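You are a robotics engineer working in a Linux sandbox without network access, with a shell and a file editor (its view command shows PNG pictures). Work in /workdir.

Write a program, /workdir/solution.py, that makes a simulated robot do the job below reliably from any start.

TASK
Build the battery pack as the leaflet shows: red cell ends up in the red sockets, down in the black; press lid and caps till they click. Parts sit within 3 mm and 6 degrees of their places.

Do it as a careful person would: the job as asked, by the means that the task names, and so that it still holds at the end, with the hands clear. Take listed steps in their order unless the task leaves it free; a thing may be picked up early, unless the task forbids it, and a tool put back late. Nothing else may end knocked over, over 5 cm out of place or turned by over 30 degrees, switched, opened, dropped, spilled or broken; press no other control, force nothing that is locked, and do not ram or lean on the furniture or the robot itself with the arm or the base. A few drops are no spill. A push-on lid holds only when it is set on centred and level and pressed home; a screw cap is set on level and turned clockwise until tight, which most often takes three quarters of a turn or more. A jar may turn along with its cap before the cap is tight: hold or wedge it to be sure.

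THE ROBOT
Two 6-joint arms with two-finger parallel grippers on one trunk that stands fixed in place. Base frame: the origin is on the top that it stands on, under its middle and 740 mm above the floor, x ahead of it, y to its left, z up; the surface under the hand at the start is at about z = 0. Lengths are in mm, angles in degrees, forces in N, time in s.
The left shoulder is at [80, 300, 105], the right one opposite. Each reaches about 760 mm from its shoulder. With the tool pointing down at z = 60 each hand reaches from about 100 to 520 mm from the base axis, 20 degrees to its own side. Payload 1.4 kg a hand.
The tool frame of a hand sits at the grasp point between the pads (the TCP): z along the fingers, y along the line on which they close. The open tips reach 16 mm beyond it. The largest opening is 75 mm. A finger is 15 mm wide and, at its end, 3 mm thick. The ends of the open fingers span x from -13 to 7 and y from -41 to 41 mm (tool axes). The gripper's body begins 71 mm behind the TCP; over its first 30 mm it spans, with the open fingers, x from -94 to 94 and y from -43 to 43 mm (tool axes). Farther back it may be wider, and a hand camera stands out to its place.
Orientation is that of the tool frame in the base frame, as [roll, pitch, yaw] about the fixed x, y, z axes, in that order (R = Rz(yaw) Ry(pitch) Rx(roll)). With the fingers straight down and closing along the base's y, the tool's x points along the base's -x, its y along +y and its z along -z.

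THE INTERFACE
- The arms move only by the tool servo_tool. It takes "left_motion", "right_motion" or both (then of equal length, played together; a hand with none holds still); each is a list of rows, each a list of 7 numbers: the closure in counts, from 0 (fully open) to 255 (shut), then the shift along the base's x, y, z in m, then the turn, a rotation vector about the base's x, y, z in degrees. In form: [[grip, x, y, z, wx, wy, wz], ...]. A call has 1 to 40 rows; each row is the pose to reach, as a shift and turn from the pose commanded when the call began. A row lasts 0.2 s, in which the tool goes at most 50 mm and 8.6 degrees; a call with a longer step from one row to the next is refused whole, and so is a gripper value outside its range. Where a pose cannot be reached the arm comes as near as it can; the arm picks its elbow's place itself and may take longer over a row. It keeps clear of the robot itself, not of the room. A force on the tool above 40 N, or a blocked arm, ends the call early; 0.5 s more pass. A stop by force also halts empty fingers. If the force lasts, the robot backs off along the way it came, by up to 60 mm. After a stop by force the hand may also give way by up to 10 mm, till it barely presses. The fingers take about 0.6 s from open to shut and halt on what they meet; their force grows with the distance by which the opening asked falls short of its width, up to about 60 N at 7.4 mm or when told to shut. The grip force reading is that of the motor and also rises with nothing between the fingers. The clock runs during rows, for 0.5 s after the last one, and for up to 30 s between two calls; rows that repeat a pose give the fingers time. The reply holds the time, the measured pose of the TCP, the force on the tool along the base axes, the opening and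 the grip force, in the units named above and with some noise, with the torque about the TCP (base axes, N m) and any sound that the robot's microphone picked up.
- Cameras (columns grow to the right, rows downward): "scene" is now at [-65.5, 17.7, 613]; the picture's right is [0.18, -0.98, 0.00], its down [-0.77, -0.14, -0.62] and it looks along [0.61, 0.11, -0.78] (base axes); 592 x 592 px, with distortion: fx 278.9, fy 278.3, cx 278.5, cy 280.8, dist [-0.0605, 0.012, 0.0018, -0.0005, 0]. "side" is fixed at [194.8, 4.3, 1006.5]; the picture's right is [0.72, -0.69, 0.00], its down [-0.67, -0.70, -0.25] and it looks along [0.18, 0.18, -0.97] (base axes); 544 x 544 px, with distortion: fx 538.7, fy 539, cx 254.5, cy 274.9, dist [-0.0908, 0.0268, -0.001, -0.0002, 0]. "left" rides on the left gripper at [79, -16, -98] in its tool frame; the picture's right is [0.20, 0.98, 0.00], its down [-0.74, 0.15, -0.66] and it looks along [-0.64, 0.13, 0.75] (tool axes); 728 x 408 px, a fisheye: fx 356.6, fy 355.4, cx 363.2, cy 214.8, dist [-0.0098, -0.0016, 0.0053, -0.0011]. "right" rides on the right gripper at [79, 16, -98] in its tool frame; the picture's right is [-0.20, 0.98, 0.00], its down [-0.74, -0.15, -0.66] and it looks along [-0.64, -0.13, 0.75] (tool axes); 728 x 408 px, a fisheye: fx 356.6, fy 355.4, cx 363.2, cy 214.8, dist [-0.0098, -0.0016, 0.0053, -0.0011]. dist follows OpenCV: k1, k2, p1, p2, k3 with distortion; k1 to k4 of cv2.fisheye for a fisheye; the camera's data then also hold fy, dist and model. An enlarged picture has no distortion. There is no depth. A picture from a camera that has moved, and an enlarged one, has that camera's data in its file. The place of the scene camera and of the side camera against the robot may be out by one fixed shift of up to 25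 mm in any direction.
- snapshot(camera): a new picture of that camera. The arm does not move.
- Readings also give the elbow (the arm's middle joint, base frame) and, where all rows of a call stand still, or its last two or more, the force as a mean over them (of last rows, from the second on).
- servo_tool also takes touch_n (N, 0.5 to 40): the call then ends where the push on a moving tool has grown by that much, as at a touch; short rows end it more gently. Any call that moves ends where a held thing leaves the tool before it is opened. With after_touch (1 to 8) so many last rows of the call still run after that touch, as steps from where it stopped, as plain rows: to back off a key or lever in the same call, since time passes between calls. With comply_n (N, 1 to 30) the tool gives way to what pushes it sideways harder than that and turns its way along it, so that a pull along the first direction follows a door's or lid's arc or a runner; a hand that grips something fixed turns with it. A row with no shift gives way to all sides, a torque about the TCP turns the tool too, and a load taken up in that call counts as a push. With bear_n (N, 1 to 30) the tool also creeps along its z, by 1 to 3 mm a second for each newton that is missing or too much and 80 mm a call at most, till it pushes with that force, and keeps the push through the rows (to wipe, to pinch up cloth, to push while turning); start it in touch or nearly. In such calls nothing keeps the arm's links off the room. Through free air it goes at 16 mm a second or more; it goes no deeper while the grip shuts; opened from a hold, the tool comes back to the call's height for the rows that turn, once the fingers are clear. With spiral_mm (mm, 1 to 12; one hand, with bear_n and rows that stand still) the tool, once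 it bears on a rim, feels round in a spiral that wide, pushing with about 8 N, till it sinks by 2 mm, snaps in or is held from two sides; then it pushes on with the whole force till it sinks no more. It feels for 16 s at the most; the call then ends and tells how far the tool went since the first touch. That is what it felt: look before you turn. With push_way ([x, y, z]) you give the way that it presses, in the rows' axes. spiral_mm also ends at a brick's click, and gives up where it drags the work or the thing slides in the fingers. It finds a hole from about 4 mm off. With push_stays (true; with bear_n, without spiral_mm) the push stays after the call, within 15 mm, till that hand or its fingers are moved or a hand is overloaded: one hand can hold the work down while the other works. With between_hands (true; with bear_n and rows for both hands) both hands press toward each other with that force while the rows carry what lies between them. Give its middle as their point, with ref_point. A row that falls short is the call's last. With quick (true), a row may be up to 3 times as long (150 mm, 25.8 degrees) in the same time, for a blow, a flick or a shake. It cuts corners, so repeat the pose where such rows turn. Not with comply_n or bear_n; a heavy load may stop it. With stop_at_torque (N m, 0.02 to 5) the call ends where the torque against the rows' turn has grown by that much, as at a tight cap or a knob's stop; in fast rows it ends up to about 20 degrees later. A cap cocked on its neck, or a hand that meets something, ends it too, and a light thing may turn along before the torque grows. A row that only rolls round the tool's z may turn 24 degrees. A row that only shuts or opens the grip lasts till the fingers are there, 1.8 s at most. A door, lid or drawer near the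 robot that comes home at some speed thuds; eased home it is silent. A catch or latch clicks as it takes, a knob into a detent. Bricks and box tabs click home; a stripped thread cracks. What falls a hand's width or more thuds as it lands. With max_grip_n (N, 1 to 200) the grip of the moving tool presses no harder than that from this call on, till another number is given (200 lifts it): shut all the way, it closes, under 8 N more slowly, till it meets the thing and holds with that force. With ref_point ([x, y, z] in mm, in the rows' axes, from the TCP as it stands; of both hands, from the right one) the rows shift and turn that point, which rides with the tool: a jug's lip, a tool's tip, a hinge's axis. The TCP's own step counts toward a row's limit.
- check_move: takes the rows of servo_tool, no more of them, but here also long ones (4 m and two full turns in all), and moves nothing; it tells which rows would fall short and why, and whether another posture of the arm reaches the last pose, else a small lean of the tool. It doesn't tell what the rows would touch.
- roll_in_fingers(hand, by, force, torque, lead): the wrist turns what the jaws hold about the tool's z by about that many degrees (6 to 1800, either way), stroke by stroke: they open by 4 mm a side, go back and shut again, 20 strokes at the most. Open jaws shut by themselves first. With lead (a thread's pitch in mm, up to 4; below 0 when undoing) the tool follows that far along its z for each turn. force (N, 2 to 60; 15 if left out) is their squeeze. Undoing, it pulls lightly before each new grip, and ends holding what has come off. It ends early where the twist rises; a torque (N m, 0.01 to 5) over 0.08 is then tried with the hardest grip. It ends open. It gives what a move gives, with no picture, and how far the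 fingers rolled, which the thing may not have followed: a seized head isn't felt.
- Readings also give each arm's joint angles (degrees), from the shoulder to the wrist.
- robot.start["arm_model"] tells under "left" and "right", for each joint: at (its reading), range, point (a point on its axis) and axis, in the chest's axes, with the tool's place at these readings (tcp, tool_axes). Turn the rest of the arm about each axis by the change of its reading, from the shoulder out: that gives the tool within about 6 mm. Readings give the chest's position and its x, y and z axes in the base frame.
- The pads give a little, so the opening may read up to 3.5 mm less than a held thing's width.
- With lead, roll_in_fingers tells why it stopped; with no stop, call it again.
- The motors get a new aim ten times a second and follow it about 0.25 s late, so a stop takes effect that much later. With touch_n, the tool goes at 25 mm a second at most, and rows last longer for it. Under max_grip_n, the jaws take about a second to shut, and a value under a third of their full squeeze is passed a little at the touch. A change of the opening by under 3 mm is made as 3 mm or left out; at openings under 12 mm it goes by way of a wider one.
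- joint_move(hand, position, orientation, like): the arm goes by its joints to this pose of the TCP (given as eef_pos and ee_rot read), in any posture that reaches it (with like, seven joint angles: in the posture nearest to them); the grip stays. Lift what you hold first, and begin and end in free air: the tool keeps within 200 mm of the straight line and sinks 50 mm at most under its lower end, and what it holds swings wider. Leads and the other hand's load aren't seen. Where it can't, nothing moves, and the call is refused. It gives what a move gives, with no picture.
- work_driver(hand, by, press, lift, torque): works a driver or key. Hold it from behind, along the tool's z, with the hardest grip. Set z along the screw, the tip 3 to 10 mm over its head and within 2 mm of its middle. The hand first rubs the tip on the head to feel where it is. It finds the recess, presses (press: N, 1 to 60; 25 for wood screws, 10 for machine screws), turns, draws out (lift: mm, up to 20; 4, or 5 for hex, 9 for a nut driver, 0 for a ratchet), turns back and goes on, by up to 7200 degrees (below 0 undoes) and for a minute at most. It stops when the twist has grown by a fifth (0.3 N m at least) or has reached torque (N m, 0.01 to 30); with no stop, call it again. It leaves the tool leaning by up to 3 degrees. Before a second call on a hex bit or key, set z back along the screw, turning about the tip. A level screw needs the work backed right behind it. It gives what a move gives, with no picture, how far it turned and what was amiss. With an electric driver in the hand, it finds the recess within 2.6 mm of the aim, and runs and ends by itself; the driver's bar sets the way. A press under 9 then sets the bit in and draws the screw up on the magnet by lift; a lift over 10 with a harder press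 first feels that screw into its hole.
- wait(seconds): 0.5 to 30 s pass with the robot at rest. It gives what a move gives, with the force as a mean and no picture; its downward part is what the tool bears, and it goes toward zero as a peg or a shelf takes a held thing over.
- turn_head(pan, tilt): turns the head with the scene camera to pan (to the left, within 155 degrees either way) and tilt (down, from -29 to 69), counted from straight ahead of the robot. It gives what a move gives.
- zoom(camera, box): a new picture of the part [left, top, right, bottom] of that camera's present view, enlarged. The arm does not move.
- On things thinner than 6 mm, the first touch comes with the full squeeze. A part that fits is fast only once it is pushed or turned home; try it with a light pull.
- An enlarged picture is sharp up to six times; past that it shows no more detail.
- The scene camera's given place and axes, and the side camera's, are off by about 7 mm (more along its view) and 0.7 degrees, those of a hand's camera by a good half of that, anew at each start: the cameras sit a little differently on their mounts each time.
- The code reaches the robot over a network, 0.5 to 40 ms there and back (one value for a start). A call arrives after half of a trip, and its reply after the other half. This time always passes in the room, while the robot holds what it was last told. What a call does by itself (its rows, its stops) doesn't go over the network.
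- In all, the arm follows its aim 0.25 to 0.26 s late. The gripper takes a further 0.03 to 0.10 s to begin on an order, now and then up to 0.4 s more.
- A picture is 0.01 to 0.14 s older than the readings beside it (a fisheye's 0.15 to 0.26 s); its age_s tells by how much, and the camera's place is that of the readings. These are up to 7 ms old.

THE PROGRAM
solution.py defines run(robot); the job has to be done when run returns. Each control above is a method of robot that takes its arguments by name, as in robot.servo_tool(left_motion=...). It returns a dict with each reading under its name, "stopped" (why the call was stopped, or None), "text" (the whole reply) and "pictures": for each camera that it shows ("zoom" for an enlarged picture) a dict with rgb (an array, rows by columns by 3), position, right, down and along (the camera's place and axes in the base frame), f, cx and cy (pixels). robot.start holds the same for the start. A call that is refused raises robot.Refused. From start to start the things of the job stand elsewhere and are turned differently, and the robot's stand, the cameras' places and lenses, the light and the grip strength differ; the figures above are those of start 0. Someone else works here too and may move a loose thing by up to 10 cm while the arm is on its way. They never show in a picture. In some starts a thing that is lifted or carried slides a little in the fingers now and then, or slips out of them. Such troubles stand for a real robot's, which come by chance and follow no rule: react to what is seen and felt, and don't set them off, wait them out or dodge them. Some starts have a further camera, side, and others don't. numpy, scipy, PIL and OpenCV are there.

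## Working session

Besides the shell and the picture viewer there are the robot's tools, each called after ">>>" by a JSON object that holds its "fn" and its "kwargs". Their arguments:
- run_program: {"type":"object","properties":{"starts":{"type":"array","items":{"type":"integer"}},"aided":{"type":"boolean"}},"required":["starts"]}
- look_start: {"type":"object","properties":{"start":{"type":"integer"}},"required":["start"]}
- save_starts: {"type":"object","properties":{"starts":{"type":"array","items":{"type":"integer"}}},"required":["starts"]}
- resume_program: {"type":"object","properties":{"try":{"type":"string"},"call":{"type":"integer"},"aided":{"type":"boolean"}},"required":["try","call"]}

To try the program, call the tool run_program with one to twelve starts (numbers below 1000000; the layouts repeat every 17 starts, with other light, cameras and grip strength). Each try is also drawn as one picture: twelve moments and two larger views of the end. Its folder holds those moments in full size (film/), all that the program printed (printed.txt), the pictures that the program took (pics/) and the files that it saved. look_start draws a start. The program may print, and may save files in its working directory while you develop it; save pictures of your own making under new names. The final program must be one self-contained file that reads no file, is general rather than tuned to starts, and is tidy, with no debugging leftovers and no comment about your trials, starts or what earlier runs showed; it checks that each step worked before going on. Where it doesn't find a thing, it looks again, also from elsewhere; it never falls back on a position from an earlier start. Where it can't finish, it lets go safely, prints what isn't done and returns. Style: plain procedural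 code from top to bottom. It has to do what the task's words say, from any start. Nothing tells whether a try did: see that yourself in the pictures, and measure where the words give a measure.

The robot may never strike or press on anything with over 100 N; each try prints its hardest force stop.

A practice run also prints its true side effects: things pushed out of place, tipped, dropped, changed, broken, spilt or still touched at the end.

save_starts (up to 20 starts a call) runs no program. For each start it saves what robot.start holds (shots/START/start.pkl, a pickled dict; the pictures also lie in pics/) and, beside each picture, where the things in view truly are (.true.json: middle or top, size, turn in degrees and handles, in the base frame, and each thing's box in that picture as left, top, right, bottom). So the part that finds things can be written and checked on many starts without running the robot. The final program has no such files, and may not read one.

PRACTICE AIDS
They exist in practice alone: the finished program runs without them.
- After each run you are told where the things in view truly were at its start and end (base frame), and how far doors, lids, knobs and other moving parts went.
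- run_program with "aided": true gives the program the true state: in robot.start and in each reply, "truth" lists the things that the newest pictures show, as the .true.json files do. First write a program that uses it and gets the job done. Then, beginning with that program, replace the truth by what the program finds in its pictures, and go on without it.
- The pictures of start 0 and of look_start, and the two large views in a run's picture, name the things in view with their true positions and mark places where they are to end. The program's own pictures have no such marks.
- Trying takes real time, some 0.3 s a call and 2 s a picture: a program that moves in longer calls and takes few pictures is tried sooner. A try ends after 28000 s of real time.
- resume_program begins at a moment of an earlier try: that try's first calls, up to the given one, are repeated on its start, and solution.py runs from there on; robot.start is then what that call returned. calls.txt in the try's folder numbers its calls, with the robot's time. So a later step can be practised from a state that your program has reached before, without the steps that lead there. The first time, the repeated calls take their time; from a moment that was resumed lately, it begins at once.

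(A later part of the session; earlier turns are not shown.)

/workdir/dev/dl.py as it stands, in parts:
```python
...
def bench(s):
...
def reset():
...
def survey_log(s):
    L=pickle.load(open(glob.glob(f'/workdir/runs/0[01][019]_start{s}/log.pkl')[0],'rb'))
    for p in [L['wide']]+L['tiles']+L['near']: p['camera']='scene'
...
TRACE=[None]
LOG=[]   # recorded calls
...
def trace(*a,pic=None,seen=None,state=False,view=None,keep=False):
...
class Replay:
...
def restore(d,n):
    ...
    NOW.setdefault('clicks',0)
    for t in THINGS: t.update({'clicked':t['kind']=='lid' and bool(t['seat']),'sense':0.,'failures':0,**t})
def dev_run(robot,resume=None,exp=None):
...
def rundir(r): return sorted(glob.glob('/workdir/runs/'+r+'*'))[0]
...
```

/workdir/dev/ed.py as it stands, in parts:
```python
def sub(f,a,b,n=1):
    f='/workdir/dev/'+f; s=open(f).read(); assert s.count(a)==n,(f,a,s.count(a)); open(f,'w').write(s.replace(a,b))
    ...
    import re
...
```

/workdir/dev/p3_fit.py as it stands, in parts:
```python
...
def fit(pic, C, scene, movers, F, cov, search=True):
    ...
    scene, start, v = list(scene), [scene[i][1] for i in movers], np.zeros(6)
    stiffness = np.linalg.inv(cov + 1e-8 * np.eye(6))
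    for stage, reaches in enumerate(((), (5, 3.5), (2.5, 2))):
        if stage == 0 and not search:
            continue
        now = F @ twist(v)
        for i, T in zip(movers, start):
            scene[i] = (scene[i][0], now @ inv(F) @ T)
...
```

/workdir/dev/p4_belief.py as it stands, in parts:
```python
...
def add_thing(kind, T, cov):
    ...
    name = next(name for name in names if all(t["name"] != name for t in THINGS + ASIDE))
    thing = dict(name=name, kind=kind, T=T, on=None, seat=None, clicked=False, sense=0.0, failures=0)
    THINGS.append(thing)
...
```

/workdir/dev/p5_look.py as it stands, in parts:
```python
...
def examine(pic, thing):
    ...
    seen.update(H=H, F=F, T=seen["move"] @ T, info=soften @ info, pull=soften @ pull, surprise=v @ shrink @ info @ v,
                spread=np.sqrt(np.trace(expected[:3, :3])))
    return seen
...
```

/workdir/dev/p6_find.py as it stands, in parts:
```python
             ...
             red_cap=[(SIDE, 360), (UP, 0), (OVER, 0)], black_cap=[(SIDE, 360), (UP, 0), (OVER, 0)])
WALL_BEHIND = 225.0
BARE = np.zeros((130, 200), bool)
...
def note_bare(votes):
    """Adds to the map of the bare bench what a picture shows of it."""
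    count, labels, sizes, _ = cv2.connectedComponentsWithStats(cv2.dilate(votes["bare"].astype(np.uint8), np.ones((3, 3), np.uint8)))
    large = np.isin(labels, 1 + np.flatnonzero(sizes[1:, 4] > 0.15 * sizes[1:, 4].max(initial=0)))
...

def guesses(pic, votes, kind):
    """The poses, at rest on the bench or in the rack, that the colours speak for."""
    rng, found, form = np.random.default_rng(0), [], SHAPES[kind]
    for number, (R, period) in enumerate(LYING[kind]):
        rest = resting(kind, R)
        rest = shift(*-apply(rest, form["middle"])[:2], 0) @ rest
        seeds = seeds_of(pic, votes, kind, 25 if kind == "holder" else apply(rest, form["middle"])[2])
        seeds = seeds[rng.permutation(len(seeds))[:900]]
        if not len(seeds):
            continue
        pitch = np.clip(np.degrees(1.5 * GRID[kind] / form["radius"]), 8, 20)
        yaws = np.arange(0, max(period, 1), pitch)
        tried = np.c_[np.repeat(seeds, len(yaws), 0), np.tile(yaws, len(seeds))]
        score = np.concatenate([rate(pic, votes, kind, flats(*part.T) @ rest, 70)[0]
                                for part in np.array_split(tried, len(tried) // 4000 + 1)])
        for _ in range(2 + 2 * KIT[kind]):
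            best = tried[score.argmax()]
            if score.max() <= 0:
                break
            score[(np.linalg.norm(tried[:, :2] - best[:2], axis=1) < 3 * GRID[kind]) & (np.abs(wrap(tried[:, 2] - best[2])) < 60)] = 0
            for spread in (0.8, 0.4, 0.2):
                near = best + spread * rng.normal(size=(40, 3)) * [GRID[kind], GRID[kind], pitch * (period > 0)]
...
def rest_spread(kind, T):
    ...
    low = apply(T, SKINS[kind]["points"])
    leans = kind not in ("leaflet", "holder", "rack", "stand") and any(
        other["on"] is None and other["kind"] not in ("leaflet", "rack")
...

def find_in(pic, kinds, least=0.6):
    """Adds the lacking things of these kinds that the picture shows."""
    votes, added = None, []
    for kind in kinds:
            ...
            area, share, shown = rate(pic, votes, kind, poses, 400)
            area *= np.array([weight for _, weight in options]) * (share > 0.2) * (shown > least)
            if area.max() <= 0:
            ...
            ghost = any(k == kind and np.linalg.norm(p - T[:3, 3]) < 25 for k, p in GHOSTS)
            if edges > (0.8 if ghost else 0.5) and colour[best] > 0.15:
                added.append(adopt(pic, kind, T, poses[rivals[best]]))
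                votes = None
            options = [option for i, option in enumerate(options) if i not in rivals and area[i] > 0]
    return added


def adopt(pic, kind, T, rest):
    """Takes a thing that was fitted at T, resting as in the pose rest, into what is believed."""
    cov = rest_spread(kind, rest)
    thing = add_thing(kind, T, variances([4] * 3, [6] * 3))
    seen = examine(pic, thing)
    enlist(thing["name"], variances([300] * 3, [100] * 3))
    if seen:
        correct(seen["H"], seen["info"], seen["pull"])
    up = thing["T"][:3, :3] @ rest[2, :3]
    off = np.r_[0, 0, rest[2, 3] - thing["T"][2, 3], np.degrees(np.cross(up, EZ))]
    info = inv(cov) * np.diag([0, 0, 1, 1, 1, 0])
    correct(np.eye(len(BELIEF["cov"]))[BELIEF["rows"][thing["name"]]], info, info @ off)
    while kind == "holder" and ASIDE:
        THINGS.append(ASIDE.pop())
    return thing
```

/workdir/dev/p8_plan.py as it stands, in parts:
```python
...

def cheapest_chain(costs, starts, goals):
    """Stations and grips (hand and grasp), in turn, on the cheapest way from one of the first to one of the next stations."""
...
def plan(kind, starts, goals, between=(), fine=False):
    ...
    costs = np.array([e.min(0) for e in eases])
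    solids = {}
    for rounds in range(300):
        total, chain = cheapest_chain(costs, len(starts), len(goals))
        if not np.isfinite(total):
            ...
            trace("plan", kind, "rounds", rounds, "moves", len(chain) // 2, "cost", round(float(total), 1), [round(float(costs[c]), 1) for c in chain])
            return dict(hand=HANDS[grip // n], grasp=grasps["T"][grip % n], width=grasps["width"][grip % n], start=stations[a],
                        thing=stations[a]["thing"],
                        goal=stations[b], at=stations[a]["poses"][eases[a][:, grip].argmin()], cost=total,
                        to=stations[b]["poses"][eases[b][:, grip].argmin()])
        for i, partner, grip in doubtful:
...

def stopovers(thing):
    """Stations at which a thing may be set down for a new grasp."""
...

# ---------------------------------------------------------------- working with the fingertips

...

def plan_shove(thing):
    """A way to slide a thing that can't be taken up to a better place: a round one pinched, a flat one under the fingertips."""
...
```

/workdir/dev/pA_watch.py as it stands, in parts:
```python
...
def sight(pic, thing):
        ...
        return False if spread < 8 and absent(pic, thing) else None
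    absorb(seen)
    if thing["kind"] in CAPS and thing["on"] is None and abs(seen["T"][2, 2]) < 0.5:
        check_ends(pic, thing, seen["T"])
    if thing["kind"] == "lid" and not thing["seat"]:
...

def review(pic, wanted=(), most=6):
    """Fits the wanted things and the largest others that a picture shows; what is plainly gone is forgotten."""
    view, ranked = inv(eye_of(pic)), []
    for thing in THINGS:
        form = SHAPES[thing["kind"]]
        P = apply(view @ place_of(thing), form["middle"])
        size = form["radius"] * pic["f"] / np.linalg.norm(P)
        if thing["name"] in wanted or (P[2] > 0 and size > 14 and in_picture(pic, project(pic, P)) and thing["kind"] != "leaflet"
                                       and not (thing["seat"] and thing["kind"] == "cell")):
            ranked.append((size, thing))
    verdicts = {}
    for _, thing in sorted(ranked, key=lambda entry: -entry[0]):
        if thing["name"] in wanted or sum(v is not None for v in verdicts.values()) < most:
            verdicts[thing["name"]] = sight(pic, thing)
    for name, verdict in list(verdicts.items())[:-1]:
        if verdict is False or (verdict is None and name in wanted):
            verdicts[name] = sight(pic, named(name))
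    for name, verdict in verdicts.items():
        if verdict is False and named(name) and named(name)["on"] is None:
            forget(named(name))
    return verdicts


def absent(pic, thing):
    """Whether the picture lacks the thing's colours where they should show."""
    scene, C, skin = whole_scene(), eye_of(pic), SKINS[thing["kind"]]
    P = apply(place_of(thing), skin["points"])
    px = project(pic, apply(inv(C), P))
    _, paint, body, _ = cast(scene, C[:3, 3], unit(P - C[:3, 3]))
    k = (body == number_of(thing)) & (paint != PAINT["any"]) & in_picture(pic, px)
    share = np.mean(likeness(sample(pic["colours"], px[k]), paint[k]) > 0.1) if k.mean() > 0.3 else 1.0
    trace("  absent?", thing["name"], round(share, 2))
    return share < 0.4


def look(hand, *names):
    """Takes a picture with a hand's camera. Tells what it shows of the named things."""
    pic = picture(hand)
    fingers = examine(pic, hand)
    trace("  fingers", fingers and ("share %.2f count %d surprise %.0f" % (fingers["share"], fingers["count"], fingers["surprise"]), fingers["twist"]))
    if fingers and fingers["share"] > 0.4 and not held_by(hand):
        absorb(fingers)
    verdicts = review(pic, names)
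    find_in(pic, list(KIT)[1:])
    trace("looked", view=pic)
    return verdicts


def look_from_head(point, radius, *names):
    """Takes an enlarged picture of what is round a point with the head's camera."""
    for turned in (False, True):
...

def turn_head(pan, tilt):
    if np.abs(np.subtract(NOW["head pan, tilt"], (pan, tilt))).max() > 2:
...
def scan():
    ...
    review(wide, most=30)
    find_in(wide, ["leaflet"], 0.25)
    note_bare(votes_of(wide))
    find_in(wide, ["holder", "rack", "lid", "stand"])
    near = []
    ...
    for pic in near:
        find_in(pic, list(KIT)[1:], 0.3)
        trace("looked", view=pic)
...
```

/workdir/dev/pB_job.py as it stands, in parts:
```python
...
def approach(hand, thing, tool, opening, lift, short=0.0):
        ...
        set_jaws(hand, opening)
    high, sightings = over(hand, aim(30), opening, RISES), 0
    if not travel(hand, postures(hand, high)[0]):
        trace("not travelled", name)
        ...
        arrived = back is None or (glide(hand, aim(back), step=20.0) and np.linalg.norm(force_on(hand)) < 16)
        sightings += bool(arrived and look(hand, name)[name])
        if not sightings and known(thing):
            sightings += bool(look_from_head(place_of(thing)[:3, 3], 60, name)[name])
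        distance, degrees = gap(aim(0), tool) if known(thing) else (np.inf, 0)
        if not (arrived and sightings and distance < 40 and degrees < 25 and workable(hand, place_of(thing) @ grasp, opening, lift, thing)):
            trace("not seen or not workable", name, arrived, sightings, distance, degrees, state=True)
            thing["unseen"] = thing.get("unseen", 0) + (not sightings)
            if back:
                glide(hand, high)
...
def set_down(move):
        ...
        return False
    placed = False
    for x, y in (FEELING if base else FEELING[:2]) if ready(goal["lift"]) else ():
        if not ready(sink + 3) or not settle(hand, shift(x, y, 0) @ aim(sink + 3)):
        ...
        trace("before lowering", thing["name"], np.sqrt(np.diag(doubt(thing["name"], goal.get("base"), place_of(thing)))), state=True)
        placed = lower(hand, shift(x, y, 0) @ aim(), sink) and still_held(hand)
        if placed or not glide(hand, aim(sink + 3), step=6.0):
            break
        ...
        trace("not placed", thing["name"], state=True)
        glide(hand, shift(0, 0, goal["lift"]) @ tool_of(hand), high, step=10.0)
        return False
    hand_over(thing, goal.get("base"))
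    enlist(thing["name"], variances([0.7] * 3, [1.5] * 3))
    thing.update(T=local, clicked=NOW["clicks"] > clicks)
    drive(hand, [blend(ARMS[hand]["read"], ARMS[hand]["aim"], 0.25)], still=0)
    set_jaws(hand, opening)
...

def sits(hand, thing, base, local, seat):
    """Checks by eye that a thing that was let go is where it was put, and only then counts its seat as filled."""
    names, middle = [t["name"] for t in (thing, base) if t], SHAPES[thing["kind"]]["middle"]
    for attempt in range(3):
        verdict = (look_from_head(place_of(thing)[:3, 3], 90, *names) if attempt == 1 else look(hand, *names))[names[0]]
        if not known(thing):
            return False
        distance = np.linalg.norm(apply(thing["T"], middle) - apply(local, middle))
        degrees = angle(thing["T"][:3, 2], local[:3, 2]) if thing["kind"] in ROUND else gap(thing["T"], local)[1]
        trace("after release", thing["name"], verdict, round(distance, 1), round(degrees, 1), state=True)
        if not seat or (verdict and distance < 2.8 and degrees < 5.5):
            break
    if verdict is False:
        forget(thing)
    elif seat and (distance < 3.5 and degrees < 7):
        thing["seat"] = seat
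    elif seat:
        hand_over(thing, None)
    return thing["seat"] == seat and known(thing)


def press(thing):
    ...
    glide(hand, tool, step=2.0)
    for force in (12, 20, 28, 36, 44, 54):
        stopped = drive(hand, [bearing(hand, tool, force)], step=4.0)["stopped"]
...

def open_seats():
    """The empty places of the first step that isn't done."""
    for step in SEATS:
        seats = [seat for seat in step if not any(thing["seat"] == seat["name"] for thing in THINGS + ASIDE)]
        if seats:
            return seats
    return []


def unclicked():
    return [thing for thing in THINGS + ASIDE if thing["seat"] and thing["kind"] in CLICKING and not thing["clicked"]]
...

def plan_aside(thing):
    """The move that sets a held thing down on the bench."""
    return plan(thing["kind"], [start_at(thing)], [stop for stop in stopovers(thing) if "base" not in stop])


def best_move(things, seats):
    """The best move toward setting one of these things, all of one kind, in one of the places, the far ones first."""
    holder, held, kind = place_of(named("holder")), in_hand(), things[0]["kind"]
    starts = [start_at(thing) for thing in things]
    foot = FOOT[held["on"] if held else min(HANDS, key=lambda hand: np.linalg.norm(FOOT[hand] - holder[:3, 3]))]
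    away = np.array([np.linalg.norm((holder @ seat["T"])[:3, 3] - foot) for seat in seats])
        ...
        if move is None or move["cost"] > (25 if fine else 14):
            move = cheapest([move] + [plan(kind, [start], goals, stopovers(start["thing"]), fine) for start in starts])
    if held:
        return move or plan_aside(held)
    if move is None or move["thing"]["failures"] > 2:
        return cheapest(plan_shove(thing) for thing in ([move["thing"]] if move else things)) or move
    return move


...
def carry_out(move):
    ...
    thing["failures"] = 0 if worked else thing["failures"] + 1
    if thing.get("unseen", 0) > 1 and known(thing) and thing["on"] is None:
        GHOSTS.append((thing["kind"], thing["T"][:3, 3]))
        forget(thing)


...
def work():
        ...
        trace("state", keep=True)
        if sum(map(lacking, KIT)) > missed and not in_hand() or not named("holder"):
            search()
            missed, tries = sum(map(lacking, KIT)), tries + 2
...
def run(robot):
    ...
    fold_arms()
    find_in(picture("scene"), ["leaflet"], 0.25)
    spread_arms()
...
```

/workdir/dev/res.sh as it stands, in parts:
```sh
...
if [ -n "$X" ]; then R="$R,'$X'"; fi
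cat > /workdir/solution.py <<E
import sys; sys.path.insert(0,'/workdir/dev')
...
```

```bash
cd /workdir/dev; export OMP_NUM_THREADS=1; python - <<'E'
from ed import *
# ---- planner: tipped stopovers
func('p8_plan.py','cheapest_chain','''
def cheapest_chain(costs, starts, goals, then):
    """Stations and grips (hand and grasp), in turn, on the cheapest way from one of the first to one of the next stations.
    What is set down at one of the others is taken up again at the one that then names."""
    first, last, between = costs[:starts], costs[starts:starts + goals], costs[starts + goals:]
    to_go, steps = last.min(0), []
    for _ in range(3 if len(between) else 0):
        onward = between[then] + to_go
        via = between + onward.min(1, keepdims=True) + 5
        steps.append((np.where(via.min(0) < to_go, via.argmin(0), -1), onward.argmin(1)))
        to_go = np.minimum(to_go, via.min(0))
    begin_at, grip = np.unravel_index(np.argmin(first + to_go), first.shape)
    total, chain = first[begin_at, grip] + to_go[grip], [(begin_at, grip)]
    for stops, next_grip in steps[::-1]:
        stop = stops[grip]
        if stop >= 0:
            chain += [(starts + goals + stop, grip), (starts + goals + then[stop], next_grip[stop])]
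            grip = next_grip[stop]
    return total, chain + [(starts + last[:, grip].argmin(), grip)]
''')
sub('p8_plan.py','''    solids = {}
    for rounds in range(300):
        total, chain = cheapest_chain(costs, len(starts), len(goals))''','''    solids, then = {}, [i - s.get("back", 0) for i, s in enumerate(between)]
    for rounds in range(300):
        total, chain = cheapest_chain(costs, len(starts), len(goals), then)''')
sub('p8_plan.py','''            return dict(hand=HANDS[grip // n], grasp=grasps["T"][grip % n], width=grasps["width"][grip % n], start=stations[a],
                        thing=stations[a]["thing"],
                        goal=stations[b], at=stations[a]["poses"][eases[a][:, grip].argmin()], cost=total,
                        to=stations[b]["poses"][eases[b][:, grip].argmin()])''','''            start, goal, twin = stations[a], stations[b], eases[b][:, grip].argmin()
            return dict(hand=HANDS[grip // n], grasp=grasps["T"][grip % n], width=grasps["width"][grip % n], cost=total,
                        thing=start["thing"], start=start, at=start["poses"][eases[a][:, grip].argmin()],
                        goal=goal, to=goal["poses"][twin], rest=stations[b - goal.get("back", 0)]["poses"][twin])''')
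func('p8_plan.py','stopovers','''
def tipped(kind, T, axis, degrees):
    """A resting thing, tipped about one of its level axes onto an edge, from where it rocks back when it is let go."""
    points, R = apply(T, SHAPES[kind]["points"]), turn(T[:3, :3] @ axis, degrees)
    foot = points[points[:, 2] < points[:, 2].min() + 0.5]
    edge = foot[apply(R, foot)[:, 2] < apply(R, foot)[:, 2].min() + 0.05].mean(0)
    return shift(*edge) @ R @ shift(*-edge) @ T


def stopovers(thing, fine=False):
    """Stations at which a thing may be set down for a new grasp; among the fine ones, also tipped."""
    kind, found = thing["kind"], []
    for x, y in free_spots(thing, 4 if fine else 9):
        for R, period in LYING[kind][:1 if kind in ("lid", "board") else 3]:
            rest = resting(kind, R)
            axes = [EY] if kind in CAPS else [a for a in np.eye(3) if abs(R[2, :3] @ a) < 0.5] if kind == "bridge" else []
            tips = [inv(rest) @ tipped(kind, rest, axis, degrees) for axis in axes for degrees in (-18, 18) if fine]
            for yaw in range(0, max(period, 1), 20):
                level = station(kind, flat(x, y, yaw) @ rest, 12, PICK_PLAY, 0.5 * (kind == "cell"), sink=0)
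                found += [level] + [dict(level, poses=level["poses"] @ tip, cost=3.0, back=i + 1) for i, tip in enumerate(tips)]
    if kind == "board" and named("stand"):
        found.append(station(kind, place_of(named("stand")) @ shift(0, 0, STAND_FLOOR), 20 - STAND_FLOOR + 8, DROP_PLAY, 1.0,
                             sink=20 - STAND_FLOOR, base="stand"))
    return found
''')
sub('pB_job.py','stopovers(start["thing"]), fine)','stopovers(start["thing"], fine), fine)')
E
python - <<'E'
from dl import *
for kind,R,ax in(('red_cap',SIDE,EY),('red_cap',UP,EY),('bridge',UP,EX),('bridge',OVER,EY)):
    rest=resting(kind,R); T=tipped(kind,rest,ax,18); tw=twins(kind,rest)
    print(kind,T[:3,3],[apply(t@inv(rest)@T,SHAPES[kind]['points'])[:,2].min().round(2) for t in tw[:3]], tw[0][:3,:3].round(1).tolist())
E
```

```text
red_cap [ 3.2   0.   11.08] [np.float64(0.0), np.float64(-4.99)] [[0.0, 0.0, 1.0], [0.0, 1.0, 0.0], [-1.0, 0.0, 0.0]]
red_cap [ 3.84  0.   13.29] [np.float64(0.03), np.float64(0.03), np.float64(0.03)] [[1.0, 0.0, 0.0], [0.0, 1.0, 0.0], [0.0, 0.0, 1.0]]
bridge [ 0.   -1.52  9.58] [np.float64(0.0), np.float64(0.0)] [[1.0, 0.0, 0.0], [0.0, 1.0, 0.0], [0.0, 0.0, 1.0]]
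bridge [-7.14  0.   23.09] [np.float64(0.0), np.float64(0.0)] [[1.0, 0.0, 0.0], [0.0, -1.0, -0.0], [0.0, 0.0, -1.0]]
```

```bash
cd /workdir/dev; export OMP_NUM_THREADS=1; python - <<'E'
from ed import *
sub('p8_plan.py','''            rest = resting(kind, R)
            axes = [EY] if kind in CAPS else [a for a in np.eye(3) if abs(R[2, :3] @ a) < 0.5] if kind == "bridge" else []
            tips = [inv(rest) @ tipped(kind, rest, axis, degrees) for axis in axes for degrees in (-18, 18) if fine]
            for yaw in range(0, max(period, 1), 20):
                level = station(kind, flat(x, y, yaw) @ rest, 12, PICK_PLAY, 0.5 * (kind == "cell"), sink=0)
                found += [level] + [dict(level, poses=level["poses"] @ tip, cost=3.0, back=i + 1) for i, tip in enumerate(tips)]
''','''            axes = [EY] if kind in CAPS else [a for a in np.eye(3) if abs(R[2, :3] @ a) < 0.5] if kind == "bridge" else []
            tips = [(axis, degrees) for axis in axes for degrees in (-18, 18) if fine]
            for yaw in range(0, max(period, 1), 20):
                level = station(kind, flat(x, y, yaw) @ resting(kind, R), 12, PICK_PLAY, 0.5 * (kind == "cell"), sink=0)
                found += [level] + [dict(level, poses=np.array([tipped(kind, T, *tip) for T in level["poses"]]), cost=3.0, back=i + 1)
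                                    for i, tip in enumerate(tips)]
''')
func('pB_job.py','plan_aside','''
def plan_aside(thing):
    """The move that sets a thing down on a free spot of the bench."""
    for fine in (False, True):
        spots = [stop for stop in stopovers(thing, fine) if "base" not in stop]
        move = spots and plan(thing["kind"], [start_at(thing)], spots, fine=fine)
        if move:
            return move
    return None
''')
sub('pB_job.py','''    if move is None or move["thing"]["failures"] > 2:
        return cheapest(plan_shove(thing) for thing in ([move["thing"]] if move else things)) or move
    return move
''','''    stuck = [move["thing"]] * (move["thing"]["failures"] > 2) if move else [thing for thing in things if not plan_aside(thing)]
    return cheapest(plan_shove(thing) for thing in stuck if lift_of(thing) < 20) or move
''')
sub('pB_job.py','''    thing.update(T=local, clicked=NOW["clicks"] > clicks)
''','''    local = local @ inv(move["to"]) @ move["rest"]
    thing.update(T=local, clicked=NOW["clicks"] > clicks)
''')
E
time python t22.py 3 12 6 13
```

```text
3 3 17 (L12) boaR4 (L14) blaL3
12 12 82 (slide[-52. -30.]t60L16) (slide[ -63. -108.]t52L13<22s>) briR5 (L29) (R18stand) boaL5 (slide[-25. -25.]t45L11) (slide[-113. -113.]t45R7) (R12) redL4 (slide[-160.    0.]t30L4) (L12) blaL5
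6 6 64 (slide[-139.  -80.]t45R7) briR3 (R23) (L16stand) boaL5 (slide[-139.  -80.]t45R8) (slide[-52. -30.]t20R2) (R12) redL4 (R12) blaL4
13 13 23 (R23) (R16stand) boaR4 (slide[-139.   80.]t45R7) (R12) redR4 (R14) blaL4
real	3m12.719s
user	3m6.179s
sys	0m6.434s
```

```bash
cd /workdir/dev; export OMP_NUM_THREADS=1; python - <<'E'
from ed import *
sub('p4_belief.py','clicked=False, sense=0.0, failures=0)','sure=True, clicked=False, sense=0.0, failures=0)')
sub('dl.py',"'sense':0.,'failures':0,**t}","'sense':0.,'failures':0,'sure':True,**t}")
func('p6_find.py','guesses','''
def guesses(pic, votes, kind):
    """The poses, at rest on the bench, on the holder or the rack, or in a hole of either, that the colours speak for."""
    found, form, small = [], SHAPES[kind], kind not in FIXTURES
    blocks = packed(whole_scene()[:len(THINGS)] + [(STANDS, UP)])
    for floor in (0.0, DECK - 1.5) if small else (0.0,):
        for number, (R, period) in enumerate(LYING[kind]):
            rest = resting(kind, R)
            rest = shift(*-apply(rest, form["middle"])[:2], floor) @ rest
            seeds = seeds_of(pic, votes, kind, DECK if kind == "holder" else apply(rest, form["middle"])[2])
            if floor and len(seeds):
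                seeds = seeds[distances(at_height(seeds, 19)[:, None], 0.0, blocks) < -2]
            for T in best_turns(pic, votes, kind, rest, period, seeds):
                inside = distances(at_height(apply(T, [form["middle"]])[:, :2], floor + 6)[None], 0.0, blocks)[0] < -2
                found += [] if inside else [(T, 1.0 if number == 0 and not floor else 0.7)]
    if kind == "cell" and named("rack"):
        found += [(place_of(named("rack")) @ shift(x, y, 37.5) @ R, 1.5) for x, y in RACK_HOLES for R in (UP, OVER)]
    if kind != "black_cap" and named("holder"):
        found += [(place_of(named("holder")) @ seat["T"], 1.5) for seat in open_seats() if seat["kind"] == kind]
    return found
''')
sub('p6_find.py','def guesses(pic','''def best_turns(pic, votes, kind, rest, period, seeds):
    """Tries a resting thing at many places, turned every way, and gives the poses that go best with the colours."""
    rng, found = np.random.default_rng(0), []
    pitch = np.clip(np.degrees(1.5 * GRID[kind] / SHAPES[kind]["radius"]), 8, 20)
    seeds, yaws = seeds[rng.permutation(len(seeds))[:900]], np.arange(0, max(period, 1), pitch)
    tried = np.c_[np.repeat(seeds, len(yaws), 0), np.tile(yaws, len(seeds))]
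    score = np.concatenate([rate(pic, votes, kind, flats(*part.T) @ rest, 70)[0]
                            for part in np.array_split(tried, len(tried) // 4000 + 1)]) if len(seeds) else np.zeros(1)
    while score.max() > 0 and len(found) < 2 + 2 * KIT[kind]:
        best = tried[score.argmax()]
        score[(np.linalg.norm(tried[:, :2] - best[:2], axis=1) < 3 * GRID[kind]) & (np.abs(wrap(tried[:, 2] - best[2])) < 60)] = 0
        for spread in (0.8, 0.4, 0.2):
            near = best + spread * rng.normal(size=(40, 3)) * [GRID[kind], GRID[kind], pitch * (period > 0)]
            best = near[np.argsort(-rate(pic, votes, kind, flats(*near.T) @ rest, 400)[0])[:4]].mean(0)
        found.append(flat(*best) @ rest)
    return found


def guesses(pic''')
sub('p6_find.py','WALL_BEHIND = 225.0','FIXTURES = ("leaflet", "holder", "rack", "stand")\nWALL_BEHIND = 225.0')
sub('p6_find.py','leans = kind not in ("leaflet", "holder", "rack", "stand") and any(','leans = kind not in FIXTURES and any(')
sub('p6_find.py','''def find_in(pic, kinds, least=0.6):
    """Adds the lacking things of these kinds that the picture shows."""
    votes, added = None, []''','''def find_in(pic, kinds, in_view=0.6, outline=0.7):
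    """Adds the lacking things of these kinds of which the picture shows at least such a share, with such a share of its outline."""
    votes = None''')
sub('p6_find.py','(shown > least)','(shown > in_view)')
sub('p6_find.py','''            if edges > (0.8 if ghost else 0.5) and colour[best] > 0.15:
                added.append(adopt(pic, kind, T, poses[rivals[best]]))
''','''            if edges > (0.8 if ghost else outline) and colour[best] > 0.15:
                adopt(pic, kind, T, poses[rivals[best]])
''')
sub('p6_find.py','''if i not in rivals and area[i] > 0]
    return added
''','''if i not in rivals and area[i] > 0]
''')
func('p6_find.py','adopt','''
def adopt(pic, kind, T, rest):
    """Takes a thing that was fitted at T, resting as in the pose rest, into what is believed."""
    cov = rest_spread(kind, rest)
    thing = add_thing(kind, T, variances([4] * 3, [6] * 3))
    seen = examine(pic, thing)
    if seen is None or seen["share"] < 0.4:
        return forget(thing)
    enlist(thing["name"], variances([300] * 3, [100] * 3))
    correct(seen["H"], seen["info"], seen["pull"])
    up = thing["T"][:3, :3] @ rest[2, :3]
    off = np.r_[0, 0, rest[2, 3] - thing["T"][2, 3], np.degrees(np.cross(up, EZ))]
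    info = inv(cov) * np.diag([0, 0, 1, 1, 1, 0])
    correct(np.eye(len(BELIEF["cov"]))[BELIEF["rows"][thing["name"]]], info, info @ off)
    thing["sure"] = kind == "leaflet" or (seen["share"] > 0.7 and seen["count"] > 25)
    while kind == "holder" and ASIDE:
        THINGS.append(ASIDE.pop())
    for seat in open_seats() if named("holder") else ():
        if seat["kind"] == kind and misfit(thing, place_of(named("holder")) @ seat["T"]) < 1:
            hand_over(thing, "holder")
            thing["seat"] = seat["name"]
    trace("adopt", thing["name"], place_of(thing)[:3, 3], round(seen["share"], 2), round(seen["count"]), thing["seat"])


def misfit(thing, T):
    """How far a thing is from a pose, as a share of what still counts as being there."""
    P, middle, kind = place_of(thing), SHAPES[thing["kind"]]["middle"], thing["kind"]
    distance = np.linalg.norm(apply(P, middle) - apply(T, middle))
    degrees = max(angle(P[:3, 2], T[:3, 2]), (kind not in ROUND) * (90 - abs(90 - angle(P[:3, 0], T[:3, 0]))))
    return max(distance / 5, degrees / 25) if kind in CAPS else max(distance / 3.5, degrees / 7)
''')
# ---- watching
sub('pA_watch.py','''    absorb(seen)
    if thing["kind"] in CAPS''','''    absorb(seen)
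    thing["sure"] |= bool(seen["share"] > 0.7 and seen["count"] > 25)
    if thing["kind"] in CAPS''')
func('pA_watch.py','review','''
def review(pic, wanted=(), most=6):
    """Fits the wanted things and the largest others that a picture shows. What is plainly gone from the bench is forgotten,
    and what seems gone from its seat is put in doubt."""
    view, ranked = inv(eye_of(pic)), []
    for thing in THINGS:
        P = apply(view @ place_of(thing), SKINS[thing["kind"]]["points"][:40])
        shown = (P[:, 2] > 0) & in_picture(pic, project(pic, P))
        size = np.mean(shown * SHAPES[thing["kind"]]["radius"] * pic["f"] / np.linalg.norm(P, axis=1))
        if thing["name"] in wanted or (size > 14 and shown.mean() > 0.25 and thing["kind"] != "leaflet"
                                       and not (thing["seat"] and thing["kind"] == "cell")):
            ranked.append((size, thing))
    verdicts = {}
    for _, thing in sorted(ranked, key=lambda entry: -entry[0]):
        if thing["name"] in wanted or not thing["sure"] or sum(v is not None for v in verdicts.values()) < most:
            verdicts[thing["name"]] = sight(pic, thing)
    for name, verdict in list(verdicts.items())[:-1]:
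        if verdict is False or (verdict is None and name in wanted):
            verdicts[name] = sight(pic, named(name))
    for thing in [named(name) for name, verdict in verdicts.items() if verdict is False]:
        thing["sure"] = thing["on"] in HANDS
        if thing["on"] is None:
            forget(thing)
    return verdicts
''')
func('pA_watch.py','absent','''
def absent(pic, thing):
    """Whether the picture shows, where the thing's colours should be, those of what is behind it."""
    scene, C, number = whole_scene(), eye_of(pic), number_of(thing)
    P = apply(place_of(thing), SKINS[thing["kind"]]["points"])
    px, d = project(pic, apply(inv(C), P)), unit(P - C[:3, 3])
    _, paint, body, _ = cast(scene, C[:3, 3], d)
    k = (body == number) & (paint != PAINT["any"]) & in_picture(pic, px)
    if k.mean() < 0.3:
        return False
    colours, behind = sample(pic["colours"], px[k]), cast(scene[:number] + scene[number + 1:], C[:3, 3], d[k])[1]
    own, other = (np.mean(likeness(colours, paints) > 0.1) for paints in (paint[k], behind))
    trace("  absent?", thing["name"], round(own, 2), round(other, 2))
    return own < 0.4 and other > own + 0.2
''')
sub('pA_watch.py','''fingers["share"] > 0.4 and not held_by(hand):''','''fingers["share"] > 0.4 and jaws_of(hand) > 3 and not held_by(hand):''')
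sub('pA_watch.py','''    find_in(pic, list(KIT)[1:])
    trace("looked", view=pic)
    return verdicts


def look_from_head''','''    find_in(pic, list(KIT)[1:])
    find_in(pic, list(KIT)[1:], 0.45, 0.5)
    trace("looked", view=pic)
    return verdicts


def look_from_head''')
sub('pA_watch.py','''find_in(wide, ["leaflet"], 0.25)''','''find_in(wide, ["leaflet"], 0.25, 0.5)''')
sub('pB_job.py','''["leaflet"], 0.25)''','''["leaflet"], 0.25, 0.5)''')
sub('pA_watch.py','''find_in(wide, ["holder", "rack", "lid", "stand"])''','''find_in(wide, ["holder", "rack", "lid", "stand"], 0.6, 0.5)''')
sub('pA_watch.py','''find_in(pic, list(KIT)[1:], 0.3)''','''find_in(pic, list(KIT)[1:], 0.25, 0.5)''')
sub('pA_watch.py','''def turn_head(pan, tilt):''','''def inspect(thing):
    """Takes a hand's camera to where it has a free view of a thing. Tells what that shows of it, or else the head's camera."""
    name, verdict = thing["name"], None
    hand, posture = plan_look(thing) or (None, None)
    if hand and travel(hand, posture):
        verdict = look(hand, name)[name]
    if verdict is None and named(name) is thing:
        verdict = look_from_head(place_of(thing)[:3, 3], 60, name)[name]
    trace("inspected", name, hand, verdict, state=True)
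    return verdict


def make_sure(thing):
    """Settles a doubt about a thing: it is kept if it is seen, or if it is seated and nothing speaks against it."""
    verdict = inspect(thing)
    thing["sure"] = bool(verdict or (verdict is None and thing["seat"]))
    if not thing["sure"]:
        GHOSTS.append((thing["kind"], thing["T"][:3, 3]))
        forget(thing)


def turn_head(pan, tilt):''')
sub('p8_plan.py','''def plan_shove(thing):''','''def plan_look(thing):
    """The hand and the posture for a near and free view of a thing."""
    points = apply(place_of(thing), SKINS[thing["kind"]]["points"][:12])
    points = points[np.argsort(-points[:, 2])[:6]]
    others, found = [part for part, t in zip(whole_scene(), THINGS) if t is not thing], []
    T = shift(*points.mean(0)) @ np.vstack([LEANS @ shift(0, 0, -back) for back in (90, 150, 230)])
    for hand in HANDS:
        Q, room = postures(hand, T)
        k = np.flatnonzero((room > 4) & (T[:, 2, 3] > 100))
        sights = (T[k] @ ARMS[hand]["mount"])[:, :3, 3] - points[:, None]
        hidden = np.mean([cast(others, p, unit(s))[0] < np.linalg.norm(s, axis=1) for p, s in zip(points, sights)], 0)
        cost = (6 * hidden + np.linalg.norm(sights[0], axis=1) / 60 + np.abs(angle(sights[0], EZ) - 40) / 25
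                + np.abs(Q[k] - posture_of(hand)).max(1) / 100 + 10 / room[k])
        best = np.argsort(cost)[:300:3]
        clear, height = clearance(hand, Q[k[best]], hand_balls(hand, jaws_of(hand)), obstacles(hand)) if len(k) else (0, 0)
        found += [(cost[i], hand, Q[k[i]]) for i in best[np.flatnonzero((clear > 25) & (height > 80))[:1]]]
    return min(found, key=lambda entry: entry[0])[1:] if found else None


def plan_shove(thing):''')
sub('p8_plan.py','''# ---------------------------------------------------------------- working with the fingertips''','''def open_seats():
    """The empty places of the first step that isn't done."""
    for step in SEATS:
        empty = [seat for seat in step if not any(thing["seat"] == seat["name"] for thing in THINGS + ASIDE)]
        if empty:
            return empty
    return []


# ---------------------------------------------------------------- choosing where to press, to look from and to shove''')
func('pB_job.py','open_seats','')
# ---- job
sub('pB_job.py','''    high, sightings = over(hand, aim(30), opening, RISES), 0
''','''    high, sighted = over(hand, aim(30), opening, RISES), bool(thing["seat"] or thing["failures"])
''')
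sub('pB_job.py','''        sightings += bool(arrived and look(hand, name)[name])
        if not sightings and known(thing):
            sightings += bool(look_from_head(place_of(thing)[:3, 3], 60, name)[name])
''','''        sighted |= bool(arrived and look(hand, name)[name])
        if not sighted and known(thing):
            sighted = thing["sure"] = bool(look_from_head(place_of(thing)[:3, 3], 60, name)[name])
''')
sub('pB_job.py','''        if not (arrived and sightings and distance < 40 and degrees < 25 and workable(hand, place_of(thing) @ grasp, opening, lift, thing)):
            trace("not seen or not workable", name, arrived, sightings, distance, degrees, state=True)
            thing["unseen"] = thing.get("unseen", 0) + (not sightings)
''','''        if not (arrived and thing["sure"] and distance < 40 and degrees < 25
                and workable(hand, place_of(thing) @ grasp, opening, lift, thing)):
            trace("not seen or not workable", name, arrived, sighted, distance, degrees, state=True)
''')
func('pB_job.py','sits','''
def sits(hand, thing, base, local, seat):
    """Checks by eye that a thing that was let go is where it was put, and only then counts its seat as filled."""
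    names, middle = [t["name"] for t in (thing, base) if t], place_of(thing)[:3, 3]
    for attempt in range(3 if seat else 1):
        verdict = inspect(thing) if attempt == 2 else (look_from_head(middle, 90, *names) if attempt else look(hand, *names))[names[0]]
        if not known(thing):
            return False
        off = misfit(thing, frame_of(thing["on"]) @ local)
        trace("after release", thing["name"], verdict, round(off, 2), state=True)
        if verdict and off < 0.8:
            break
    if verdict is False:
        forget(thing)
    elif seat and off < 1:
        thing.update(seat=seat, sure=True, T=local if thing["kind"] in CAPS else thing["T"])
    elif seat:
        hand_over(thing, None)
    return thing["seat"] == seat and known(thing)
''')
sub('pB_job.py','''    for force in (12, 20, 28, 36, 44, 54):''','''    for force in (12, 20, 28, 36, 45, 55, 66, 78):''')
sub('pB_job.py','''    if thing.get("unseen", 0) > 1 and known(thing) and thing["on"] is None:
        GHOSTS.append((thing["kind"], thing["T"][:3, 3]))
        forget(thing)
''','')
sub('pB_job.py','''        if sum(map(lacking, KIT)) > missed and not in_hand() or not named("holder"):
            search()''','''        doubtful = [thing for thing in THINGS if not thing["sure"]]
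        if doubtful and not in_hand():
            make_sure(doubtful[0])
        elif sum(map(lacking, KIT)) > missed and not in_hand() or not named("holder"):
            search()''')
sub('pB_job.py','''    placed = False
    for x, y in (FEELING if base else FEELING[:2]) if ready(goal["lift"]) else ():''','''    placed, felt = False, 0
    for x, y in (FEELING if base else FEELING[:2]) if ready(goal["lift"]) else ():''')
sub('pB_job.py','''        placed = lower(hand, shift(x, y, 0) @ aim(), sink) and still_held(hand)
''','''        placed, felt = lower(hand, shift(x, y, 0) @ aim(), sink) and still_held(hand), felt + 1
''')
sub('pB_job.py','''        glide(hand, shift(0, 0, goal["lift"]) @ tool_of(hand), high, step=10.0)
        return False''','''        glide(hand, shift(0, 0, goal["lift"]) @ tool_of(hand), high, step=10.0)
        if felt == len(FEELING) and thing["kind"] in CAPS:  # it goes on nowhere: its closed end must be down
            thing["T"] = thing["T"] @ OVER
        return False''')
E
cat > t24.py <<'E'
from sim import *
import time
TRACE[0]=sys.stdout
restore(rundir('024_start54'),689)
for n in ('black_cap','red_cap','board','rack'):
    t0=time.time(); h,q=plan_look(named(n)); T=frames_at(h,q[None])[0,3]; print(n,h,q.round(),(T@ARMS[h]['mount'])[:3,3]-place_of(named(n))[:3,3],round(time.time()-t0,1))
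E
python t24.py; cat t13.py | head -30
```

```text
black_cap left [19. 38. 68. 76. 47.  4.] [-105.17   94.02  151.04] 0.4
red_cap left [ 22.   8. 107.  47.  36. -29.] [-130.05   15.42  164.66] 0.3
board right [ 40.  18.  93.  41. -29.  49.] [ -73.03 -106.86  206.55] 0.2
rack left [ 25.  30.  77.  47.  32. -73.] [-114.34    1.76  238.04] 0.1
from dl import *
import time
starts=[int(a) for a in sys.argv[1:]]
if len(starts)<5: TRACE[0]=sys.stdout
ims=[]
for s in starts:
    reset(); BARE[:]=False; d=start(s); begin(d); t0=time.time()
    w=d['pictures']['scene']; w['camera']='scene'; w['step']=2; develop(w,eye_of(w),whole_scene())
    find_in(w,['leaflet'],0.25)
    print(s,w['white'],named('leaflet') and (named('leaflet')['T'][:3,3],round(yaw_of(named('leaflet')['T']))),flush=True)
    v=votes_of(w); im=np.clip(128+127*v['votes'][...,[PAINT['white'],PAINT['ink'],PAINT['orange']]],0,255).astype(np.uint8)
    ims+=[overlay(w,eye_of(w),whole_scene(),[0]) if THINGS else w['rgb'],cv2.resize(im,None,fx=2,fy=2)]
save('/tmp/a.png',grid([i[:400] for i in ims[0:6:2]+ims[1:6:2]],3))
```

```bash
cd /workdir/dev; export OMP_NUM_THREADS=1; cat > t25.py <<'E'
from dl import *
import time,io
for r in sys.argv[1:]:
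    reset(); BARE[:]=False; MEMORY.clear(); [w.clear() for w in WHITES.values()]
    TRACE[0]=io.StringIO(); t0=time.time()
    d=rundir(r); L=pickle.load(open(d+'/log.pkl','rb'))[3]
    try: run(Replay(d,min(L)))
    except (StopIteration,AssertionError) as e: print('ended',repr(e),len(LOG))
    print(''.join(l+'\n' for l in TRACE[0].getvalue().split('\n') if any(w in l for w in('adopt','forget','survey','peeked'))))
    print(round(time.time()-t0),[t['name'] for t in THINGS if not t['sure']],{k:lacking(k) for k in KIT if lacking(k)})
E
python t25.py 024_start58
cat > build.py <<'E'
# builds /workdir/solution.py from the parts
import glob,re,ast,sys
HEAD='''"""Builds the battery pack: cells, bridges, board, lid and caps, in the leaflet's order.

The parts are found by fitting their shapes to the pictures. A Kalman filter keeps their poses together with the errors
of the arms and cameras. Each move is planned from what is then believed, lined up by eye, finished by touch and checked.
"""
'''
src=HEAD+'\n'+'\n\n\n'.join(open(f).read().strip('\n') for f in sorted(glob.glob('/workdir/dev/p[0-9A-Z]_*.py')))+'\n'
src=''.join(l for l in src.splitlines(True) if not re.match(r'\s*trace\(',l))
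src=re.sub(r'\n{4,}','\n\n\n',src)
assert 'trace' not in src.replace('np.trace','')
tree=ast.parse(src)
loads={n.id for n in ast.walk(tree) if isinstance(n,ast.Name) and isinstance(n.ctx,ast.Load)}
for n in tree.body:
    names=[n.name] if isinstance(n,ast.FunctionDef) else [x.id for t in getattr(n,'targets',[]) for x in ast.walk(t) if isinstance(x,ast.Name)]
    for x in names:
        if x not in loads and x!='run': print('unused',x)
    if isinstance(n,ast.FunctionDef):
        st={x.id for x in ast.walk(n) if isinstance(x,ast.Name) and isinstance(x.ctx,ast.Store)}|{a.arg for a in n.args.args}
        ld={x.id for x in ast.walk(n) if isinstance(x,ast.Name) and isinstance(x.ctx,ast.Load)}
        if st-ld-{'_'}: print('unused in',n.name,st-ld-{'_'})
out=sys.argv[1] if len(sys.argv)>1 else '/workdir/solution.py'
open(out,'w').write(src); L=src.split('\n'); print(len(L),'lines; over 130:',sum(len(l)>130 for l in L))
E
python build.py /tmp/sol.py
```

```text
ended StopIteration() 27
[3] adopt leaflet [525.36   3.54   0.01] 0.83 221 None
[5] adopt holder [452.32 169.71  -0.02] 0.63 147 None
[5] adopt lid [326.   365.97   0.06] 0.84 48 None
[5] adopt stand [322.39 -12.58  -0.  ] 0.87 24 None
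[6] adopt rack [561.19 348.9   -0.01] 0.7 235 None
[6] adopt cell [619.06 352.28  37.08] 0.89 71 None
[6] forget cell 2 [536.8  360.33  37.19]
[6] adopt cell 2 [520.49 310.62  37.77] 0.94 51 None
[6] adopt cell 3 [674.68 243.48  32.52] 0.83 85 None
[6] adopt cell 4 [569.56 377.87  37.39] 0.59 65 None
[7] adopt bridge [175.12 170.77  -0.01] 0.94 82 None
[7] adopt bridge 2 [255.54 291.64  -0.01] 0.78 89 None
[7] adopt board [275.15 255.21   6.97] 0.85 294 None
[9] adopt bridge 3 [219.1   51.35   0.  ] 0.9 116 None
[9] forget red_cap [97.96 12.54  7.76]
[9] adopt black_cap [271.69 128.77   9.04] 0.9 45 None
[10] adopt bridge 4 [307.71 -88.73   0.  ] 0.93 118 None
[11] adopt cell 5 [497.69 464.51  32.53] 0.97 118 None
[11] adopt cell 6 [575.76 536.    32.53] 0.96 103 None
[13] forget red_cap [98.65 12.95  8.29]
[17] adopt cell 7 [735.07 254.52  32.52] 0.96 77 None
[17] adopt cell 8 [579.8  385.99  37.71] 0.73 5 None
[17] adopt red_cap [98.5  12.55  9.05] 0.65 8 None
[17] survey {}
[27] peeked {}

34 ['cell 4', 'cell 8', 'red_cap'] {}
unused untwist
unused yaw_of
unused joints_of
unused doubt
unused in note_bare {'count'}
unused in plan {'rounds'}
2393 lines; over 130: 18
```

```bash
cd /workdir/dev; export OMP_NUM_THREADS=1; python - <<'E'
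from ed import *
sub('p3_fit.py','''        now = F @ twist(v)
        for i, T''','''        now = shift(*-sight * (sight @ F[:3, :3] @ v[:3])) @ F @ twist(v)  # what hides what is judged at the believed depth
        for i, T''')
sub('p3_fit.py','''    stiffness = np.linalg.inv(cov + 1e-8 * np.eye(6))
''','''    stiffness, sight = np.linalg.inv(cov + 1e-8 * np.eye(6)), unit(F[:3, 3] - C[:3, 3])
''')
sub('p6_find.py','count, labels, sizes, _ = cv2','_, labels, sizes, _ = cv2')
E
python t25.py 024_start58 024_start53 | cut -c1-100
```

```text
ended AssertionError((15, 'zoom', 'servo_tool')) 15
[3] adopt leaflet [526.05   3.13   0.01] 0.84 228 None
[5] adopt holder [451.32 169.82  -0.01] 0.64 185 None
[5] adopt lid [333.75 375.08   0.04] 0.68 42 None
[5] adopt stand [325.25  -7.37  -0.  ] 0.97 39 None
[6] adopt cell [672.8  244.32  32.52] 0.85 101 None
[6] adopt cell 2 [740.02 256.53  32.54] 0.54 87 None
[7] adopt bridge [175.53 171.92  -0.01] 0.87 136 None
[7] adopt bridge 2 [255.54 292.58  -0.01] 0.77 130 None
[7] adopt board [275.25 256.24   6.97] 0.85 287 None
[9] adopt bridge 3 [218.83  51.74   0.  ] 0.91 119 None
[9] adopt red_cap [97.11 12.74  9.04] 0.87 51 None
[9] adopt black_cap [270.84 129.01   9.04] 0.88 46 None
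[10] adopt bridge 4 [307.18 -88.58   0.  ] 0.93 119 None
[11] adopt cell 3 [496.3  464.16  32.53] 0.98 111 None
[11] adopt cell 4 [574.09 535.38  32.53] 0.96 109 None
[15] adopt rack [563.13 352.41  -0.  ] 0.69 249 None
[15] adopt cell 5 [621.24 355.57  37.15] 0.85 72 None
[15] adopt cell 6 [541.07 364.82  37.56] 0.71 66 None
[15] adopt cell 7 [522.89 313.26  37.7 ] 0.89 68 None
[15] adopt cell 8 [573.16 378.69  37.41] 0.85 60 None
[15] survey {}

32 ['cell 2', 'rack'] {}
ended StopIteration() 33
[3] adopt leaflet [700.36 182.81   0.  ] 0.71 218 None
[8] adopt holder [373.96 265.78   0.04] 0.75 243 None
[8] adopt lid [239.15 333.52   0.05] 0.86 63 None
[9] adopt stand [410.47  75.04   0.01] 0.84 228 None
[9] adopt bridge [218.69 108.65   0.01] 0.76 146 None
[9] adopt bridge 2 [394.6  169.6    0.01] 0.83 124 None
[9] adopt board [488.25 195.85   6.94] 0.76 136 None
[9] adopt red_cap [261.79 -54.75   9.05] 0.92 50 None
[9] adopt black_cap [324.99  64.87   9.05] 0.87 51 None
[10] adopt cell [521.39 353.96  32.54] 0.92 119 None
[10] adopt cell 2 [784.75 386.01  32.54] 0.7 115 None
[10] adopt bridge 3 [624.58 223.84   0.01] 0.89 122 None
[14] adopt bridge 4 [ 326.48 -125.34    0.03] 0.93 140 None
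[15] adopt cell 3 [427.78 463.43  32.54] 0.83 115 None
[15] adopt cell 4 [347.88 457.31  32.54] 0.92 122 None
[18] adopt cell 5 [697.08 523.46  32.54] 0.83 120 None
[22] adopt rack [720.38 357.49   0.05] 0.73 244 None
[22] adopt cell 6 [719.82 384.47  37.4 ] 0.74 89 None
[22] adopt cell 7 [695.31 306.37  37.75] 0.97 84 None
[22] adopt cell 8 [693.58 360.16  37.53] 0.87 64 None
[22] survey {}
[33] peeked {}

45 [] {}
```

```bash
cd /workdir/dev; export OMP_NUM_THREADS=1; python - <<'E'
from ed import *
sub('p6_find.py','''(0.8 if ghost else outline)''','''(0.8 if ghost else 0.5 if kind in FIXTURES else outline)''')
sub('pA_watch.py','''["leaflet"], 0.25, 0.5)''','''["leaflet"], 0.25)''')
sub('pB_job.py','''["leaflet"], 0.25, 0.5)''','''["leaflet"], 0.25)''')
sub('pA_watch.py','''["holder", "rack", "lid", "stand"], 0.6, 0.5)''','''["holder", "rack", "lid", "stand"])''')
sub('p6_find.py','''    while kind == "holder" and ASIDE:
''','''    for other in [t for t in THINGS if t["on"] is None and t["kind"] not in FIXTURES and kind in ("holder", "rack")]:
        if distances(at_height([other["T"][:2, 3]], 10)[None], 0.0, packed([(SHAPES[kind], thing["T"])]))[0] < 8:
            forget(other)
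    while kind == "holder" and ASIDE:
''')
E
python t25.py 024_start58 024_start53 | cut -c1-100 | grep -E "cell|rack|lid|^[0-9]"; ./res.sh
```

```text
[5] adopt lid [333.75 375.08   0.04] 0.68 42 None
[6] adopt rack [563.23 351.59   0.01] 0.71 230 None
[6] adopt cell [621.16 354.88  37.19] 0.88 74 None
[6] adopt cell 2 [541.37 364.88  37.57] 0.71 74 None
[6] adopt cell 3 [523.02 313.82  37.68] 0.88 68 None
[6] adopt cell 4 [677.15 246.26  32.53] 0.84 101 None
[11] adopt cell 5 [499.17 466.52  32.53] 0.98 110 None
[11] adopt cell 6 [577.2  538.08  32.53] 0.95 109 None
[15] adopt cell 7 [735.99 257.04  32.53] 0.95 81 None
[15] adopt cell 8 [573.67 379.56  37.45] 0.84 62 None
23 [] {}
[8] adopt lid [239.15 333.52   0.05] 0.86 63 None
[10] adopt cell [521.39 353.96  32.54] 0.92 119 None
[10] adopt cell 2 [784.75 386.01  32.54] 0.7 115 None
[15] adopt cell 3 [427.78 463.43  32.54] 0.83 115 None
[15] adopt cell 4 [347.88 457.31  32.54] 0.92 122 None
[18] adopt cell 5 [697.08 523.46  32.54] 0.83 120 None
[22] forget cell 2 [781.92 383.47  32.53]
[22] adopt rack [720.38 357.49   0.05] 0.73 244 None
[22] adopt cell 2 [719.82 384.47  37.4 ] 0.74 89 None
[22] adopt cell 6 [695.31 306.37  37.75] 0.97 84 None
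[22] adopt cell 7 [774.38 380.64  37.42] 0.94 89 None
[22] adopt cell 8 [693.55 360.14  37.53] 0.89 64 None
43 [] {}
```

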